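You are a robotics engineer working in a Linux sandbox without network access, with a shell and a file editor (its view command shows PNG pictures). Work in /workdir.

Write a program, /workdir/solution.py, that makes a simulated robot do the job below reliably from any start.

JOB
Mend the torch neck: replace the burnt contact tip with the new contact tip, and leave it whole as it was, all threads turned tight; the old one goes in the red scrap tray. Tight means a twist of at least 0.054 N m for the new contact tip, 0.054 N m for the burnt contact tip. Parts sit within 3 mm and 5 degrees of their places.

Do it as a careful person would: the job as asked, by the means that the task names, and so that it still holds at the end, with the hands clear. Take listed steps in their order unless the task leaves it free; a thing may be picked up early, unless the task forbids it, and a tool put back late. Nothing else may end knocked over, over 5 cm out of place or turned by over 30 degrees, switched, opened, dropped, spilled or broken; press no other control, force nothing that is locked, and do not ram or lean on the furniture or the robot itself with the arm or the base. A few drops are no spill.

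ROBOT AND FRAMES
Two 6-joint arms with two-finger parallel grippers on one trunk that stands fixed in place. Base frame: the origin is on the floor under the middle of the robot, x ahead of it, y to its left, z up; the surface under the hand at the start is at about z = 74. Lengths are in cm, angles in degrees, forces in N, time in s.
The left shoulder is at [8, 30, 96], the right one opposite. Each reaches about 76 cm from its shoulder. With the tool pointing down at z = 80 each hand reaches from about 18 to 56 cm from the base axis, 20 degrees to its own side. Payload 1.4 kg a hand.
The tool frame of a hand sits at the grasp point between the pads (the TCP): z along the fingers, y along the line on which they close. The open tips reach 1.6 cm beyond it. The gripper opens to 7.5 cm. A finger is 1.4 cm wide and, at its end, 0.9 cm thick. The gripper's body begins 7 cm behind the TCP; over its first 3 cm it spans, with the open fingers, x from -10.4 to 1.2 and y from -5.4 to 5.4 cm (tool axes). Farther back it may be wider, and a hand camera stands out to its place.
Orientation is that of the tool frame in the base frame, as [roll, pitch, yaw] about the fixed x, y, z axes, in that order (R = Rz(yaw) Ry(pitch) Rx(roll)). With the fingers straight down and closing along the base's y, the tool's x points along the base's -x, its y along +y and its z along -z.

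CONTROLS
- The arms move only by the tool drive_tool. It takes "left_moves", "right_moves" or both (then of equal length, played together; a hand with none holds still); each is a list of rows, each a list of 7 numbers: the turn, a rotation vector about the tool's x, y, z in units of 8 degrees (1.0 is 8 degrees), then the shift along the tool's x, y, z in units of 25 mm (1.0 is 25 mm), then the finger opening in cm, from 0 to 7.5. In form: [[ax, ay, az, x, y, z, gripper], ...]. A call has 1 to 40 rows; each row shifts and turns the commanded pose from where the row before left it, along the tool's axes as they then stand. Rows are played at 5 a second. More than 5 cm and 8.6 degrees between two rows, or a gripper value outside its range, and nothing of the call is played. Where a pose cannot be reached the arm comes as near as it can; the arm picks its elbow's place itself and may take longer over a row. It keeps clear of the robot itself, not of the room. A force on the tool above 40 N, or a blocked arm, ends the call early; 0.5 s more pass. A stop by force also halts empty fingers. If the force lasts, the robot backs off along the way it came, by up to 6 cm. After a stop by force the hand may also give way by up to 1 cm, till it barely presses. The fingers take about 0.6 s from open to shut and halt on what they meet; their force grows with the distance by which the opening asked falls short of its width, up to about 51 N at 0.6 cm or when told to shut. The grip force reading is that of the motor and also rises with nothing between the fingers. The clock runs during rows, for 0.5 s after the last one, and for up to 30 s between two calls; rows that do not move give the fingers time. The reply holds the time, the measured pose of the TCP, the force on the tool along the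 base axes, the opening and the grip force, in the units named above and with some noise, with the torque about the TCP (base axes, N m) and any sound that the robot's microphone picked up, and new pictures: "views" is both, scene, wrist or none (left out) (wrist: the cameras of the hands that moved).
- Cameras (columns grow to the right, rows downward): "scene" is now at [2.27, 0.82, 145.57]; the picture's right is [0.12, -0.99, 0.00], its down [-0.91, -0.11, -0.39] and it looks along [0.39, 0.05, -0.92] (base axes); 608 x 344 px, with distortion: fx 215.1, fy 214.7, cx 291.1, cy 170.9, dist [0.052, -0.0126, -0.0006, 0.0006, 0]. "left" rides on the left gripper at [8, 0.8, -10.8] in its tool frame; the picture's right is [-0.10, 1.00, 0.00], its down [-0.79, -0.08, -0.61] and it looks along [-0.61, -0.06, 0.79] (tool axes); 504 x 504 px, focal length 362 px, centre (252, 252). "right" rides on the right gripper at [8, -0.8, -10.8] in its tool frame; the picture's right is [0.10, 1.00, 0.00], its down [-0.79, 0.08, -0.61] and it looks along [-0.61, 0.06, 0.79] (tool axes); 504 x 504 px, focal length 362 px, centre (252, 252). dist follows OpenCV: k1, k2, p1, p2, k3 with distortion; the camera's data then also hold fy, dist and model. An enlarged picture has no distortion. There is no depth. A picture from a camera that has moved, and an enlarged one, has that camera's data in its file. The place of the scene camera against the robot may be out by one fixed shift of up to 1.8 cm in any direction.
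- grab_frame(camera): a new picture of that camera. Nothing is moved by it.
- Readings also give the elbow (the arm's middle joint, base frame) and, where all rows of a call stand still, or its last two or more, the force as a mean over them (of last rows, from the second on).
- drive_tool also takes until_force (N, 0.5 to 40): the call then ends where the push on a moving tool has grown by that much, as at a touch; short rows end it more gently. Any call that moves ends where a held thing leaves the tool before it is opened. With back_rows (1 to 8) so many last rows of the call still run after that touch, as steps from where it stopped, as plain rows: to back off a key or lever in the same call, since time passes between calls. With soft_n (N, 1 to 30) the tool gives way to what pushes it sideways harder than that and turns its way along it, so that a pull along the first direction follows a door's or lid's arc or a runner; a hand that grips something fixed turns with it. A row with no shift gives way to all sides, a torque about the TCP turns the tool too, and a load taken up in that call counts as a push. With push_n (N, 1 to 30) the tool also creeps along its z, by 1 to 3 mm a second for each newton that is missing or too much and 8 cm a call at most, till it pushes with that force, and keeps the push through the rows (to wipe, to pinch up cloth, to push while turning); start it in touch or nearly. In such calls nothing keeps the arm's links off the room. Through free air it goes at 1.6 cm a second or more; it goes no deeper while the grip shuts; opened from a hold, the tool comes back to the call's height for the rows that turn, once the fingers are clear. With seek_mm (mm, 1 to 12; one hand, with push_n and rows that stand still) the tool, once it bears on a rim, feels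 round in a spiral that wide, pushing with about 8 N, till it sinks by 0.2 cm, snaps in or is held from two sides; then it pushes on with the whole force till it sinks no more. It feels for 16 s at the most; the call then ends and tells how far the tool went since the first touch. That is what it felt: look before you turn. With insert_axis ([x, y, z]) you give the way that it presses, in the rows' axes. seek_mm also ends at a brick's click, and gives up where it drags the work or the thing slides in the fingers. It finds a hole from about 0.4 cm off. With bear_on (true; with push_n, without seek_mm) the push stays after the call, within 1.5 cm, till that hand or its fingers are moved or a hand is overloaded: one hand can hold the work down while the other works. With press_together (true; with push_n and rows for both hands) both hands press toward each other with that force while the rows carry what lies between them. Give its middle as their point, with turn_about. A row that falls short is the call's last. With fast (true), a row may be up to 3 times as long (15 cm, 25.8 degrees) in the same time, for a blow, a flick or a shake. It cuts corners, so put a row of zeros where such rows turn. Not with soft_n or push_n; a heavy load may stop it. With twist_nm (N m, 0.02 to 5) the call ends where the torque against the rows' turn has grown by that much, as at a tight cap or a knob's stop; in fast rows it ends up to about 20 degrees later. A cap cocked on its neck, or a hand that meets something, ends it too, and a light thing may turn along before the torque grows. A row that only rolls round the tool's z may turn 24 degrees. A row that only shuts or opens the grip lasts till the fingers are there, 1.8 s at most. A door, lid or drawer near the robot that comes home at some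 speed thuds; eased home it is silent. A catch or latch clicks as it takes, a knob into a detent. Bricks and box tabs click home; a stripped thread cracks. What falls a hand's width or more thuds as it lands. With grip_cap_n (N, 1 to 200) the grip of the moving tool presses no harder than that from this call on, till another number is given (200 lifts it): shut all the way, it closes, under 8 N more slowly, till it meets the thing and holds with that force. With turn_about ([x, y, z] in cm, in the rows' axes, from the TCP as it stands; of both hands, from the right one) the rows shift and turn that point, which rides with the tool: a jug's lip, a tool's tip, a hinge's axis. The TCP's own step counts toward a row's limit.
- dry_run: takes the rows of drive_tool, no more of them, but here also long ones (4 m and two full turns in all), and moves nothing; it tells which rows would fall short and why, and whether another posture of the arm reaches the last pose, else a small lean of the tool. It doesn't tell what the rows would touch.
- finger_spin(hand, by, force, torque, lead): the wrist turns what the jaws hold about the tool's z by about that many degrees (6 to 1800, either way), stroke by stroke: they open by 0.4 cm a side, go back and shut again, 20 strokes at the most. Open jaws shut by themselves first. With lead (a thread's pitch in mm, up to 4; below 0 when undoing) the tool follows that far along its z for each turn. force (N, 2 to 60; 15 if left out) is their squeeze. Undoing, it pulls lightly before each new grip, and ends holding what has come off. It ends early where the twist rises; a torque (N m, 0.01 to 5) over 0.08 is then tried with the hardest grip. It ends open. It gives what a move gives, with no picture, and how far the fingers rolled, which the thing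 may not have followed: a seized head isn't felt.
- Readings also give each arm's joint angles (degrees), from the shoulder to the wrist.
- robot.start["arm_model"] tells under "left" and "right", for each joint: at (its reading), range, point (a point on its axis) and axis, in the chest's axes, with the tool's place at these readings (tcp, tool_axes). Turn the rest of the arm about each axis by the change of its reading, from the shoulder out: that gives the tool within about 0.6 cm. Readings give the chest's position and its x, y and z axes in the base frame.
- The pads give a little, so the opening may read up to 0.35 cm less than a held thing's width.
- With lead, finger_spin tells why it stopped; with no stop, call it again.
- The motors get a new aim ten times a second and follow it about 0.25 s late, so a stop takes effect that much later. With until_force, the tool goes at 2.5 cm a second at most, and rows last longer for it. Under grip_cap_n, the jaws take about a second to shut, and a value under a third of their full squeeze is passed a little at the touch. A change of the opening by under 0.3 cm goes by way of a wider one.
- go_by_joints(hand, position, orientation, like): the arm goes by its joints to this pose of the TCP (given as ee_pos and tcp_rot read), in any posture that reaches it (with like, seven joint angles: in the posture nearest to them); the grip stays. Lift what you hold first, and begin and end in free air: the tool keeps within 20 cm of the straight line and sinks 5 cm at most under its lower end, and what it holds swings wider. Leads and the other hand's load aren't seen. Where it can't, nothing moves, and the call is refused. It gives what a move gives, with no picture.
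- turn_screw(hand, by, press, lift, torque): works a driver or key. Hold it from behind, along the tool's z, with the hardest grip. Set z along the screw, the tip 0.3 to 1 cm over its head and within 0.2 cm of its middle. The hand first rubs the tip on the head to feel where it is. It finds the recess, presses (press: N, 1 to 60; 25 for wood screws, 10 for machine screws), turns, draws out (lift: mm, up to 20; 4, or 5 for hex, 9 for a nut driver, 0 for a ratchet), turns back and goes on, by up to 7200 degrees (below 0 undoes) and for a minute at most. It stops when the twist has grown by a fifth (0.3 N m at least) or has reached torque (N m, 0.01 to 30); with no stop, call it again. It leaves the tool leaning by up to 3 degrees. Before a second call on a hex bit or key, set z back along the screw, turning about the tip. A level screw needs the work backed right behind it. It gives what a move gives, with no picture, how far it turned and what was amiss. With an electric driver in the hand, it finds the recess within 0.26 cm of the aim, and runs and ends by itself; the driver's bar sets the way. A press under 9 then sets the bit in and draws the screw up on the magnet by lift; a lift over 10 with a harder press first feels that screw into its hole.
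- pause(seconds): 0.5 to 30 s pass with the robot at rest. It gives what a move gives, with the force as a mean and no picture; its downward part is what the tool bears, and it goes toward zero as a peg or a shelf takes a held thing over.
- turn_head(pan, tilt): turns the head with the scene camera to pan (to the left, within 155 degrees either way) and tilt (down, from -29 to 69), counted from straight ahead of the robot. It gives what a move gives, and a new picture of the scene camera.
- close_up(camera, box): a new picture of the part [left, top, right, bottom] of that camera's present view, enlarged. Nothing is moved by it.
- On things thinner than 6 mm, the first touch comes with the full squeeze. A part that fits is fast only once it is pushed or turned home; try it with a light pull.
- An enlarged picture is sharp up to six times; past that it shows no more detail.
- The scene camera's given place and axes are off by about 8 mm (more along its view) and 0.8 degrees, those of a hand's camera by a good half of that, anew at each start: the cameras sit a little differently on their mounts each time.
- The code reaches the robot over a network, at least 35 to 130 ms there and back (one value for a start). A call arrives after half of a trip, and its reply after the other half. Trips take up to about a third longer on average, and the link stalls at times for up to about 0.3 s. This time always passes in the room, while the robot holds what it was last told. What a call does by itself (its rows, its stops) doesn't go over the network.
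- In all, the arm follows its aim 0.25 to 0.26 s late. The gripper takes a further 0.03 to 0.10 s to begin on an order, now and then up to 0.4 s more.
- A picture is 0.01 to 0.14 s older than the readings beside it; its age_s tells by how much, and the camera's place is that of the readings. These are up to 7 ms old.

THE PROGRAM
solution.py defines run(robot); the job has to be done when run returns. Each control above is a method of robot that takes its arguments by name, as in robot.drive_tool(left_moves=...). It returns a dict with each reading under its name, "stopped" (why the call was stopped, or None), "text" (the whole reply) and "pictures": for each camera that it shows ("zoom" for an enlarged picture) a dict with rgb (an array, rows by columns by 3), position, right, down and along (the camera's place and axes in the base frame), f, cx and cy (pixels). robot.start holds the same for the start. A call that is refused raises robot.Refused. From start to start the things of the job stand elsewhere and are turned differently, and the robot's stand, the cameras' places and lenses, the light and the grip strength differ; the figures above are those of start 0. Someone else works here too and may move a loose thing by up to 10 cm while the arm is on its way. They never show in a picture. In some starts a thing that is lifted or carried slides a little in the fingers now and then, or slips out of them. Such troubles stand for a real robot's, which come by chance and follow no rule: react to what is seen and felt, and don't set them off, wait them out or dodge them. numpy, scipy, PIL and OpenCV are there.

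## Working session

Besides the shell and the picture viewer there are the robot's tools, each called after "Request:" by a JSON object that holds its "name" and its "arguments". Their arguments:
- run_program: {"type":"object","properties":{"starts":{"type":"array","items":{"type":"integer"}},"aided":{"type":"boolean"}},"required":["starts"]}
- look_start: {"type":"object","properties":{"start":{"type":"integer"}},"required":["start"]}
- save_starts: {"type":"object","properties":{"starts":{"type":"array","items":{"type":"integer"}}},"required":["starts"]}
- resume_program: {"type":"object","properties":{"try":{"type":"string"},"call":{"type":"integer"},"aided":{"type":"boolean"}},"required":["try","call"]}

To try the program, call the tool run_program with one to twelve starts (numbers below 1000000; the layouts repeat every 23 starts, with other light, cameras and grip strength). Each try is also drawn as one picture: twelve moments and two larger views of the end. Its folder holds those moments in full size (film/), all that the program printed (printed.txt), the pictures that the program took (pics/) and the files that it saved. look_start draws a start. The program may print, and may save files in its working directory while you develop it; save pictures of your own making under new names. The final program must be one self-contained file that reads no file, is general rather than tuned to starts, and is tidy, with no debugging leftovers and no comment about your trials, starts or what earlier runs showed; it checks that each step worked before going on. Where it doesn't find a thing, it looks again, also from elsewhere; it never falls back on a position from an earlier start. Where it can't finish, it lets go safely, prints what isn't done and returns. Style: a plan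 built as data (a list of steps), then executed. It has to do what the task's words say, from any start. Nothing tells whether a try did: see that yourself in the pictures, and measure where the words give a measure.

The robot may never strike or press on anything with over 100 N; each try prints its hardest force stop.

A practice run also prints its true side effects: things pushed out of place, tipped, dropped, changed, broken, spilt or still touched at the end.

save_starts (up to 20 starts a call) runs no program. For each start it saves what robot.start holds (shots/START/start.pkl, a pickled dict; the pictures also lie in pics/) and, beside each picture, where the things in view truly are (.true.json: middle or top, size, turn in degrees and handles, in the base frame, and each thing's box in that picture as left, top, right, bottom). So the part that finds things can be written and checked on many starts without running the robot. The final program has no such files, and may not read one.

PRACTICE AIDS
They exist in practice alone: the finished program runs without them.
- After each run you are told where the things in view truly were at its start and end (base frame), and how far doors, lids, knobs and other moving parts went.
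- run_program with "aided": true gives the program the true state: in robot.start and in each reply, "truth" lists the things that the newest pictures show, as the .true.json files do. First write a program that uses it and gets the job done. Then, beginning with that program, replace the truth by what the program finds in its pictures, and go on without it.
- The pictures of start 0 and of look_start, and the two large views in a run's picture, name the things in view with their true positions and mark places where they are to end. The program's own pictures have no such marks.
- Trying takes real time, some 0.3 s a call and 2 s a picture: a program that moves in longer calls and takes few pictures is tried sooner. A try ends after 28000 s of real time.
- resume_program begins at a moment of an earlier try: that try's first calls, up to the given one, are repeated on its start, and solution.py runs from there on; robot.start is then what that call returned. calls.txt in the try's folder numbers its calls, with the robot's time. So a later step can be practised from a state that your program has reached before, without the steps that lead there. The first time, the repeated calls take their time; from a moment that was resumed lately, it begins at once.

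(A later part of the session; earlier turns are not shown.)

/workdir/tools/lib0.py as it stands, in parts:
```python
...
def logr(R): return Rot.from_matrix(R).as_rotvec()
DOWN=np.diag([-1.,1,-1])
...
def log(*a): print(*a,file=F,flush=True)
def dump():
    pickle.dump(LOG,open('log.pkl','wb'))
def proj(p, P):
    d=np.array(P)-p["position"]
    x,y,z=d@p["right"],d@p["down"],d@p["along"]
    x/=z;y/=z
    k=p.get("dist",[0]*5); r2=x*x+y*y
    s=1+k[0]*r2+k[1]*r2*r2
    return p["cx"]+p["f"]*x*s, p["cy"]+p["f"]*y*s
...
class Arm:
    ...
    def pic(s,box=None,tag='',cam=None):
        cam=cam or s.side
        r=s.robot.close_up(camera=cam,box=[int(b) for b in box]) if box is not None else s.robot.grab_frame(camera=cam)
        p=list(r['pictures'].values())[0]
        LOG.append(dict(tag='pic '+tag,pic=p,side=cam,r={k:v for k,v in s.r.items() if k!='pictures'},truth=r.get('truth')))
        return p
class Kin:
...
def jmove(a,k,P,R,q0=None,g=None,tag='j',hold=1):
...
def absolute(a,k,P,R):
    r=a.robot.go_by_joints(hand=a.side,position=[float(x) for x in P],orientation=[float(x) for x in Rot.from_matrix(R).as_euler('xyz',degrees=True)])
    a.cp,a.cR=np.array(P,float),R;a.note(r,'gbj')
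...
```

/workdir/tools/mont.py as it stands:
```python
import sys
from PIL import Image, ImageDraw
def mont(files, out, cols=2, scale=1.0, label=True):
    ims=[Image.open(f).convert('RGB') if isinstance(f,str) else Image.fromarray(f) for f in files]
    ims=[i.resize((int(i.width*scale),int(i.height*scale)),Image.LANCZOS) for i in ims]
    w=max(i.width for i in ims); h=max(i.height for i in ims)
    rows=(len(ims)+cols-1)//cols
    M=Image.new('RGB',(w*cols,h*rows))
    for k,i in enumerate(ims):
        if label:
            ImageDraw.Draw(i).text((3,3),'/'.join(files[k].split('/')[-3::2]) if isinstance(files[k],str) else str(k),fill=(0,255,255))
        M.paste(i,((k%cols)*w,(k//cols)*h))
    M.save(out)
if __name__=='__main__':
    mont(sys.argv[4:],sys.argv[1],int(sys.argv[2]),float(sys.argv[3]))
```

```bash
cd /workdir; cat > tmp/k.py <<'E'
import sys,pickle;sys.path.insert(0,'tools')
from lib0 import *
S=pickle.load(open('shots/6/start.pkl','rb'));k=Kin(S['arm_model']['right'])
L=pickle.load(open('runs/009_start6/log.pkl','rb'))
Q=lambda e:np.array(e['r']['right_joint angles'])[k.J]
E=[e for e in L if e['tag'] in('zero','pre','up','wait','down')]
for i,e in enumerate(E):
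    if i<24 or (i>30 and i<44) or i%4==0:
        r=e['r'];R=Rot.from_euler('xyz',r['right_tcp_rot'],degrees=True).as_matrix()
        print(e['tag'][:2],e['cp'],np.array(r['right_ee_pos']),np.degrees(logr(R@e['cR'].T)).round(1),(Q(e)-e['qc']).round(1))
E
python3 tmp/k.py; rm log.txt; sed -n 3,6p runs/009_start6/calls.txt
```

```text
ze [ 42. -20.  90.] [ 41.89 -19.83  89.69] [-0.5  1.2  0.5] [ 0.4  1.2 -1.   1.1  0.1 -0.2]
pr [ 41.72 -19.61  89.15] [ 41.78 -19.59  89.57] [ 1.3 -1.   0.4] [-0.4 -1.4  1.  -0.9 -1.  -0.6]
up [ 41.71 -19.57  89.13] [ 41.69 -19.58  89.58] [ 1.  -1.   0.4] [-0.3 -1.5  1.1 -0.9 -0.9 -0.6]
up [ 41.69 -19.52  89.11] [ 41.69 -19.57  89.58] [ 1.1 -1.1  0.4] [-0.4 -1.6  1.1 -1.  -0.9 -0.7]
up [ 41.68 -19.48  89.09] [ 41.68 -19.5   89.54] [ 1.2 -1.1  0.5] [-0.4 -1.6  1.2 -1.1 -1.  -0.7]
up [ 41.67 -19.44  89.07] [ 41.66 -19.49  89.51] [ 0.9 -1.1  0.4] [-0.3 -1.5  1.1 -0.9 -0.7 -0.6]
up [ 41.66 -19.4   89.05] [ 41.64 -19.49  89.51] [ 1.  -1.   0.3] [-0.4 -1.5  1.  -0.8 -0.8 -0.5]
up [ 41.65 -19.36  89.04] [ 41.65 -19.49  89.51] [ 1.2 -1.   0.3] [-0.5 -1.6  1.1 -0.8 -0.9 -0.6]
up [ 41.63 -19.31  89.02] [ 41.64 -19.49  89.51] [ 1.1 -0.9  0.3] [-0.6 -1.5  1.  -0.7 -1.  -0.7]
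up [ 41.62 -19.27  89.  ] [ 41.63 -19.48  89.53] [ 1.2 -1.   0.2] [-0.7 -1.6  1.  -0.7 -1.1 -0.8]
up [ 41.61 -19.23  88.98] [ 41.62 -19.45  89.56] [ 0.9 -1.   0.2] [-0.6 -1.6  0.9 -0.5 -0.7 -0.6]
up [ 41.6  -19.19  88.96] [ 41.61 -19.46  89.58] [ 0.8 -0.9  0.1] [-0.6 -1.6  0.8 -0.3 -0.7 -0.6]
up [ 41.58 -19.15  88.94] [ 41.6  -19.45  89.59] [ 0.9 -1.   0.1] [-0.7 -1.6  0.8 -0.3 -0.7 -0.6]
up [ 41.57 -19.11  88.93] [ 41.6  -19.44  89.6 ] [ 0.8 -1.   0. ] [-0.7 -1.7  0.8 -0.3 -0.6 -0.7]
up [ 41.56 -19.06  88.91] [ 41.6  -19.43  89.6 ] [ 0.8 -1.   0.1] [-0.8 -1.7  0.8 -0.3 -0.7 -0.8]
up [ 41.55 -19.02  88.89] [ 41.6  -19.42  89.6 ] [ 1.  -1.1  0.2] [-0.9 -1.8  0.9 -0.4 -0.8 -0.9]
up [ 41.53 -18.98  88.87] [ 41.59 -19.41  89.6 ] [ 1.  -1.2  0.2] [-0.9 -1.9  1.  -0.5 -0.8 -0.9]
up [ 41.52 -18.94  88.85] [ 41.59 -19.4   89.61] [ 0.9 -1.3  0.1] [-0.9 -2.   1.1 -0.6 -0.6 -0.9]
up [ 41.51 -18.9   88.84] [ 41.58 -19.41  89.63] [ 0.8 -1.1  0.1] [-0.9 -1.9  0.8 -0.3 -0.6 -0.9]
up [ 41.5  -18.86  88.82] [ 41.57 -19.4   89.65] [ 0.7 -1.2  0.1] [-0.9 -2.   0.8 -0.3 -0.5 -1. ]
up [ 41.48 -18.81  88.8 ] [ 41.57 -19.4   89.65] [ 0.8 -1.2  0.1] [-1.  -2.   0.9 -0.3 -0.6 -1. ]
up [ 41.47 -18.77  88.78] [ 41.56 -19.4   89.67] [ 0.8 -1.3  0.1] [-1.1 -2.1  1.  -0.4 -0.6 -1.1]
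up [ 41.46 -18.73  88.76] [ 41.54 -19.39  89.71] [ 0.4 -1.   0.1] [-1.  -1.9  0.5  0.1 -0.3 -1. ]
up [ 41.44 -18.69  88.75] [ 41.55 -19.38  89.74] [ 0.4 -1.2  0. ] [-1.  -2.   0.6  0.1 -0.2 -1. ]
up [ 41.43 -18.65  88.73] [ 41.55 -19.38  89.75] [ 0.5 -1.2 -0. ] [-1.1 -2.1  0.6  0.1 -0.2 -1.1]
up [ 41.38 -18.48  88.66] [ 41.53 -19.37  89.77] [ 0.5 -1.2 -0. ] [-1.4 -2.3  0.6  0.1 -0.4 -1.3]
up [ 41.34 -18.36  88.6 ] [ 41.5  -19.32  89.83] [ 0.2 -1.4 -0.3] [-1.3 -2.3  0.5  0.4  0.1 -1.1]
wa [ 41.34 -18.36  88.6 ] [ 41.49 -19.32  89.84] [ 0.1 -1.3 -0.3] [-1.3 -2.3  0.5  0.4  0.1 -1.1]
wa [ 41.34 -18.36  88.6 ] [ 41.49 -19.32  89.85] [ 0.1 -1.3 -0.3] [-1.3 -2.3  0.4  0.5  0.1 -1.1]
wa [ 41.34 -18.36  88.6 ] [ 41.5  -19.32  89.85] [ 0.1 -1.3 -0.3] [-1.3 -2.3  0.4  0.5  0.2 -1. ]
wa [ 41.34 -18.36  88.6 ] [ 41.5  -19.31  89.86] [ 0.  -1.3 -0.3] [-1.3 -2.3  0.4  0.5  0.2 -1. ]
pr [ 41.81 -18.7   90.1 ] [ 41.78 -19.13  89.82] [-1.3  1.  -0.8] [-0.2  1.  -0.9  1.3  1.1  0.4]
do [ 41.82 -18.74  90.12] [ 41.83 -19.02  89.82] [-1.2  1.  -0.8] [-0.1  1.1 -1.   1.2  0.9  0.5]
do [ 41.83 -18.78  90.14] [ 41.82 -19.02  89.82] [-1.3  1.  -0.8] [-0.   1.2 -1.   1.3  1.   0.6]
do [ 41.84 -18.83  90.16] [ 41.83 -19.03  89.77] [-1.1  1.2 -0.5] [-0.   1.3 -1.   1.2  0.8  0.4]
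do [ 41.86 -18.87  90.18] [ 41.84 -19.03  89.77] [-1.2  1.3 -0.6] [ 0.1  1.4 -1.1  1.2  0.8  0.4]
do [ 41.87 -18.91  90.2 ] [ 41.83 -19.03  89.76] [-1.1  1.4 -0.3] [ 0.1  1.5 -1.2  1.3  0.7  0.3]
do [ 41.88 -18.95  90.21] [ 41.85 -19.03  89.73] [-1.   1.  -0.4] [ 0.2  1.2 -0.7  0.7  0.8  0.4]
do [ 41.89 -19.    90.23] [ 41.85 -19.03  89.73] [-1.1  1.  -0.4] [ 0.3  1.3 -0.7  0.8  0.9  0.5]
do [ 41.9  -19.04  90.25] [ 41.86 -19.08  89.73] [-1.2  1.1 -0.2] [ 0.4  1.4 -0.8  0.9  1.   0.4]
do [ 41.95 -19.21  90.33] [ 41.74 -19.22  89.68] [-1.3  1.5 -0.3] [ 0.4  1.5 -0.6  1.   0.9  0.4]
do [ 42.   -19.38  90.41] [ 41.83 -19.37  89.73] [-1.2  1.7 -0.3] [ 0.4  1.7 -1.   1.2  0.8  0.5]
do [ 42.04 -19.55  90.48] [ 41.85 -19.59  89.8 ] [-0.9  1.4 -0.5] [ 0.3  1.3 -0.3  0.6  0.7  0.6]
do [ 42.09 -19.72  90.56] [ 41.89 -19.81  89.81] [-1.3  1.6 -0.4] [ 0.3  1.6 -0.6  1.   0.9  0.6]
do [ 42.13 -19.89  90.64] [ 41.96 -19.88  89.94] [-1.1  1.3 -0.4] [ 0.5  1.4 -0.4  0.6  1.   0.6]
3 3.9 s drive_tool
4 4.6 s drive_tool
5 5.4 s drive_tool
6 6.2 s drive_tool
```

```bash
cd /workdir; cat > tmp/k.py <<'E'
import sys,pickle;sys.path.insert(0,'tools')
from lib0 import *
S=pickle.load(open('shots/6/start.pkl','rb'));k=Kin(S['arm_model']['right'])
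L=pickle.load(open('runs/009_start6/log.pkl','rb'))
Q=lambda e:np.array(e['r']['right_joint angles'])[k.J]
E=[e for e in L if e['tag'] in('zero','pre','up','wait','down','dither')]
for i,e in enumerate(E):
    if i<2 or (i>32 and i<39) or i%4==0:
        r=e['r']
        print(e['tag'][:2],np.array(r['right_ee_pos'])-e['cp'],r['right_force'],r['right_moment'],(Q(e)-e['qc']).round(1))
print(E[34]['r']['text'][-420:])
L=pickle.load(open('runs/007_start6/log.pkl','rb'))
E=[e for e in L if 'qc' in e and e['side']=='right']
for i,e in enumerate(E):
    if i%15 in (3,11):
        r=e['r'];print(e['tag'],np.array(r['right_ee_pos'])-e['cp'],r['right_force'],r['right_moment'],(Q(e)-e['qc']).round(1))
E
python3 tmp/k.py; rm log.txt
```

```text
ze [-0.11  0.17 -0.31] [2.7, 0.6, 0.6] [0.02, 0.06, -0.01] [ 0.4  1.2 -1.   1.1  0.1 -0.2]
pr [0.06 0.02 0.42] [-1.9, -0.8, -0.4] [0.02, -0.01, 0.05] [-0.4 -1.4  1.  -0.9 -1.  -0.6]
up [-0.   -0.02  0.45] [-2.0, -0.6, 0.2] [0.01, -0.04, 0.04] [-0.4 -1.6  1.2 -1.1 -1.  -0.7]
up [ 0.01 -0.18  0.49] [-3.7, -2.1, 0.9] [0.16, -0.06, 0.07] [-0.6 -1.5  1.  -0.7 -1.  -0.7]
up [ 0.02 -0.3   0.65] [-2.9, -3.1, 0.8] [0.14, -0.09, 0.08] [-0.7 -1.6  0.8 -0.3 -0.7 -0.6]
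up [ 0.06 -0.43  0.73] [-3.0, -2.5, 3.3] [0.23, -0.07, 0.03] [-0.9 -1.9  1.  -0.5 -0.8 -0.9]
up [ 0.09 -0.59  0.85] [-3.7, -3.2, 1.9] [0.28, -0.11, 0.03] [-1.  -2.   0.9 -0.3 -0.6 -1. ]
up [ 0.12 -0.73  1.02] [-3.4, -4.2, 3.2] [0.31, -0.16, 0.0] [-1.1 -2.1  0.6  0.1 -0.2 -1.1]
up [ 0.15 -0.89  1.11] [-3.8, -3.2, 4.1] [0.36, -0.12, 0.0] [-1.4 -2.3  0.6  0.1 -0.4 -1.3]
wa [ 0.15 -0.96  1.24] [-2.2, -4.1, 5.8] [0.44, -0.14, 0.06] [-1.3 -2.3  0.5  0.4  0.1 -1.1]
wa [ 0.15 -0.96  1.25] [-2.5, -3.4, 4.7] [0.44, -0.16, 0.05] [-1.3 -2.3  0.4  0.5  0.1 -1.1]
wa [ 0.16 -0.96  1.25] [-2.0, -3.7, 4.5] [0.42, -0.19, 0.0] [-1.3 -2.3  0.4  0.5  0.2 -1. ]
wa [ 0.16 -0.95  1.26] [-1.9, -3.8, 3.6] [0.4, -0.15, 0.02] [-1.3 -2.3  0.4  0.5  0.2 -1. ]
pr [-0.03 -0.43 -0.28] [2.5, 0.2, 0.6] [-0.04, 0.05, 0.0] [-0.2  1.  -0.9  1.3  1.1  0.4]
do [ 0.01 -0.28 -0.3 ] [2.9, 1.6, 0.9] [-0.04, -0.03, -0.02] [-0.1  1.1 -1.   1.2  0.9  0.5]
do [-0.01 -0.24 -0.32] [2.9, 0.0, 0.5] [-0.08, 0.02, -0.02] [-0.   1.2 -1.   1.3  1.   0.6]
do [-0.02 -0.16 -0.41] [2.2, 1.2, 0.4] [-0.03, 0.05, -0.05] [ 0.1  1.4 -1.1  1.2  0.8  0.4]
do [-0.04 -0.04 -0.52] [2.7, 2.3, 0.4] [-0.02, -0.02, -0.05] [ 0.4  1.4 -0.8  0.9  1.   0.4]
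do [-0.21 -0.01 -0.65] [2.3, 0.0, 0.5] [-0.02, 0.02, -0.04] [ 0.4  1.5 -0.6  1.   0.9  0.4]
do [-0.17  0.01 -0.68] [2.8, 1.0, -0.2] [-0.01, 0.03, 0.02] [ 0.4  1.7 -1.   1.2  0.8  0.5]
do [-0.19 -0.04 -0.68] [2.4, 1.4, 0.0] [-0.02, 0.06, -0.06] [ 0.3  1.3 -0.3  0.6  0.7  0.6]
do [-0.2  -0.09 -0.75] [1.7, 1.0, 0.6] [-0.06, 0.02, -0.06] [ 0.3  1.6 -0.6  1.   0.9  0.6]
do [-0.17  0.01 -0.7 ] [2.5, 1.1, 0.1] [-0.06, 0.01, -0.02] [ 0.5  1.4 -0.4  0.6  1.   0.6]
di [-0.34 -0.24 -0.3 ] [1.4, 0.2, 0.9] [-0.03, -0.03, 0.01] [-0.1 -0.3  1.  -0.3  0.2 -0. ]
di [-0.27 -0.06 -0.04] [-0.5, -0.2, -0.3] [-0.01, 0.02, 0.02] [ 0.1 -0.2  0.3  0.2 -0.1  0. ]
]
right_mean force: [-2.59, -3.8, 4.99]
right_moment: [0.42, -0.19, 0.0]
right_opening: 7.46
right_grasp_force: 0.1
right_joint angles: [18.6, 23.4, 0.0, 94.1, 52.0, 95.3, 4.0]
right_elbow: [17.76, -25.9, 120.16]
right joints allow a turn about the tool's z of: [110.0, -130.0]
chest position: [-0.04, 0.02, 96.0]
chest axes: [[1.0, 0.0, 0.0001], [0.0, 1.0, 0.0001], [-0.0001, -0.0001, 1.0]]
head pan, tilt: [-0.1, 56.6]
j0 2.0 [ 0.03 -0.22  0.29] [-1.8, -1.6, -0.7] [0.02, -0.04, -0.01] [-0.3 -1.   0.7 -0.6 -0.   0.5]
j0 -2.0 [-0.21  0.32  0.31] [-2.2, -1.9, -1.2] [0.05, 0.01, -0.04] [ 0.6 -1.   0.8 -0.6 -0.   0.3]
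j1 2.0 [-0.03 -0.17  0.69] [-0.1, -1.0, -0.6] [0.02, -0.01, -0.01] [-0.2 -1.6  0.8 -0.5 -0.   0.3]
j1 -2.0 [ 0.06 -0.19 -1.61] [0.7, 0.6, -1.6] [0.03, -0.01, -0.04] [-0.3  2.1  0.5 -0.3 -0.   0.3]
j2 2.0 [0.47 0.18 0.57] [0.7, 0.1, 0.2] [0.02, -0.03, -0.04] [-0.1 -0.4 -0.9 -0.4 -0.   0.3]
j2 -2.0 [-0.22 -0.23 -0.16] [-1.9, -1.3, -1.2] [0.02, -0.02, -0.02] [-0.1 -0.4  1.  -0.3 -0.   0.3]
j3 6.0 [0.36 0.19 0.19] [-0.9, -0.2, 0.3] [0.03, -0.05, 0.0] [-0.1 -0.4 -0.1 -1.  -0.1  0.3]
j3 -6.0 [-0.47 -0.38  0.19] [0.4, -0.7, -0.6] [-0.03, 0.01, -0.04] [-0.1 -0.4  0.2  1.2 -0.   0.2]
j4 6.0 [-0.08  0.34 -0.01] [-2.5, -1.0, -0.2] [0.01, -0.02, -0.03] [-0.1 -0.4  0.2 -0.5 -1.5  0.2]
j4 -6.0 [ 0.23 -0.31  0.19] [-3.2, -1.7, -1.3] [0.0, -0.07, -0.05] [-0.  -0.4  0.1 -0.2  1.2  0.2]
j5 4.0 [-0.    0.19  0.11] [-0.9, -1.1, -0.3] [0.06, -0.01, 0.04] [-0.1 -0.3  0.1 -0.1 -1.  -1. ]
j5 -4.0 [-0.13  0.19  0.12] [-0.1, 0.5, 0.5] [0.02, 0.05, 0.0] [-0.1 -0.3  0.  -0.1 -0.9  0.9]
```

```bash
cd /workdir; cat > tmp/e5.py <<'E'
def run(robot):
    side='right'
    a=Arm(robot,side); k=Kin(robot.start['arm_model'][side])
    absolute(a,k,[38,-26,99],DOWN)
    C=robot.start['pictures']['scene']['position']
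    P=np.array([38,0,108.]);v=C-(P+[0,-8,0]);v/=np.linalg.norm(v)
    z=np.array([0.35,1,0]);z=z-v*(z@v);z/=np.linalg.norm(z)
    for name,R in(('y',np.array([np.cross(v,z),v,z]).T),('-y',np.array([np.cross(-v,z),-v,z]).T),('-x',np.array([-v,np.cross(z,-v),z]).T)):
        if jmove(a,k,P,R,tag=name,hold=4):
            u,w=proj(robot.start['pictures']['scene'],P-z*11)
            a.pic([u-110,w-80,u+110,w+80],tag=name,cam='scene')
    dump()
E
cat tools/lib0.py tmp/e5.py > solution.py
```

```text
(no output)
```

Request:
{"name": "run_program", "arguments": {"starts": [6]}}

```text
start 6: the program ran to its end; ended at 11 s after 5 calls; force stops 0; side effects: none; picture: runs/010_start6/film.png
truly, at the start (base frame, cm): new contact tip middle [49.4, -21.4, 76.1], turned 2.0 degrees; gas nozzle middle [44.9, -13.0, 87.9], turned -90.0 degrees; red scrap tray top [34.4, 6.0, 74.4], turned 90.0 degrees; yellow plug middle [37.0, 40.5, 74.7], turned 0.0 degrees; blue plug middle [44.8, 40.1, 74.7], turned 0.0 degrees; red plug middle [40.9, 42.7, 74.7], turned 0.0 degrees; black plug middle [33.1, 42.1, 74.7], turned 0.0 degrees; green plug middle [29.2, 39.7, 74.7], turned 0.0 degrees; red scrap tray middle [34.4, 6.0, 75.4], turned -90.0 degrees; leaflet middle [74.3, -3.8, 87.3], turned -74.0 degrees
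truly, at the end (base frame, cm): new contact tip middle [49.4, -21.4, 76.1], turned 2.0 degrees; gas nozzle middle [44.9, -13.0, 87.9], turned -90.0 degrees; red scrap tray top [34.4, 6.0, 74.4], turned 90.0 degrees; yellow plug middle [37.0, 40.5, 74.7], turned 0.0 degrees; blue plug middle [44.8, 40.1, 74.7], turned 0.0 degrees; red plug middle [40.9, 42.7, 74.7], turned 0.0 degrees; black plug middle [33.1, 42.1, 74.7], turned 0.0 degrees; green plug middle [29.2, 39.7, 74.7], turned 0.0 degrees; red scrap tray middle [34.4, 6.0, 75.4], turned -90.0 degrees; leaflet middle [74.3, -3.8, 87.3], turned -74.0 degrees
```

```bash
cd /workdir; cat > tmp/k.py <<'E'
import sys,pickle,glob;sys.path.insert(0,'tools')
from lib0 import *
from mont import mont
d=sorted(glob.glob('runs/*'))[-1];print(open(d+'/log.txt').read())
L=pickle.load(open(d+'/log.pkl','rb'));ims=[]
for e in L:
    if 'pic' not in e: continue
    p=e['pic'];r=e['r'];P=np.array(r['right_ee_pos']);R=Rot.from_euler('xyz',r['right_tcp_rot'],degrees=True).as_matrix()
    im=cv2.resize(p['rgb'],None,fx=1.6,fy=1.6,interpolation=cv2.INTER_CUBIC);im=(255*(im/255.)**0.6).astype(np.uint8)
    ax=0 if 'y' in e['tag'] else 1
    for a in range(-12,13,2):
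        for z in range(-24,3,2):
            X=np.zeros(3);X[ax]=a;X[2]=z;u=np.array(proj(p,P+R@X))*1.6
            cv2.circle(im,tuple(u.astype(int)),2 if a and z%10 else 3,(255,0,0) if a==0 or z==0 else (0,255,0) if a>0 else (0,200,255),-1)
    ims.append(im)
mont(ims,'tmp/m.png',2,0.85)
E
python3 tmp/k.py; rm log.txt
```

```text
gbj        t1.5 p [ 38.14 -26.19  98.57] e [ 0.14 -0.19 -0.43] rot [-0.5  0.1  0.4] f [-0.6 -0.2 -1. ] m [-0.01 -0.08  0.01] o 7.48 0.1 
y          t6.8 p [ 38.8   -0.06 107.58] e [ 0.8  -0.06 -0.42] rot [-0.57  0.73 -1.3 ] f [ 3.3  1.5 -0.5] m [-0.03  0.   -0.04] o 7.48 0.1 
unreachable -y [ 32.14   4.62 146.76 -65.41  48.81 230.87] 1.948077772287823e-07
-x         t10.7 p [ 38.24   0.11 108.19] e [0.24 0.11 0.19] rot [0.28 0.1  0.54] f [ 2.   1.3 -0.3] m [0.06 0.   0.04] o 7.48 0.0 
```

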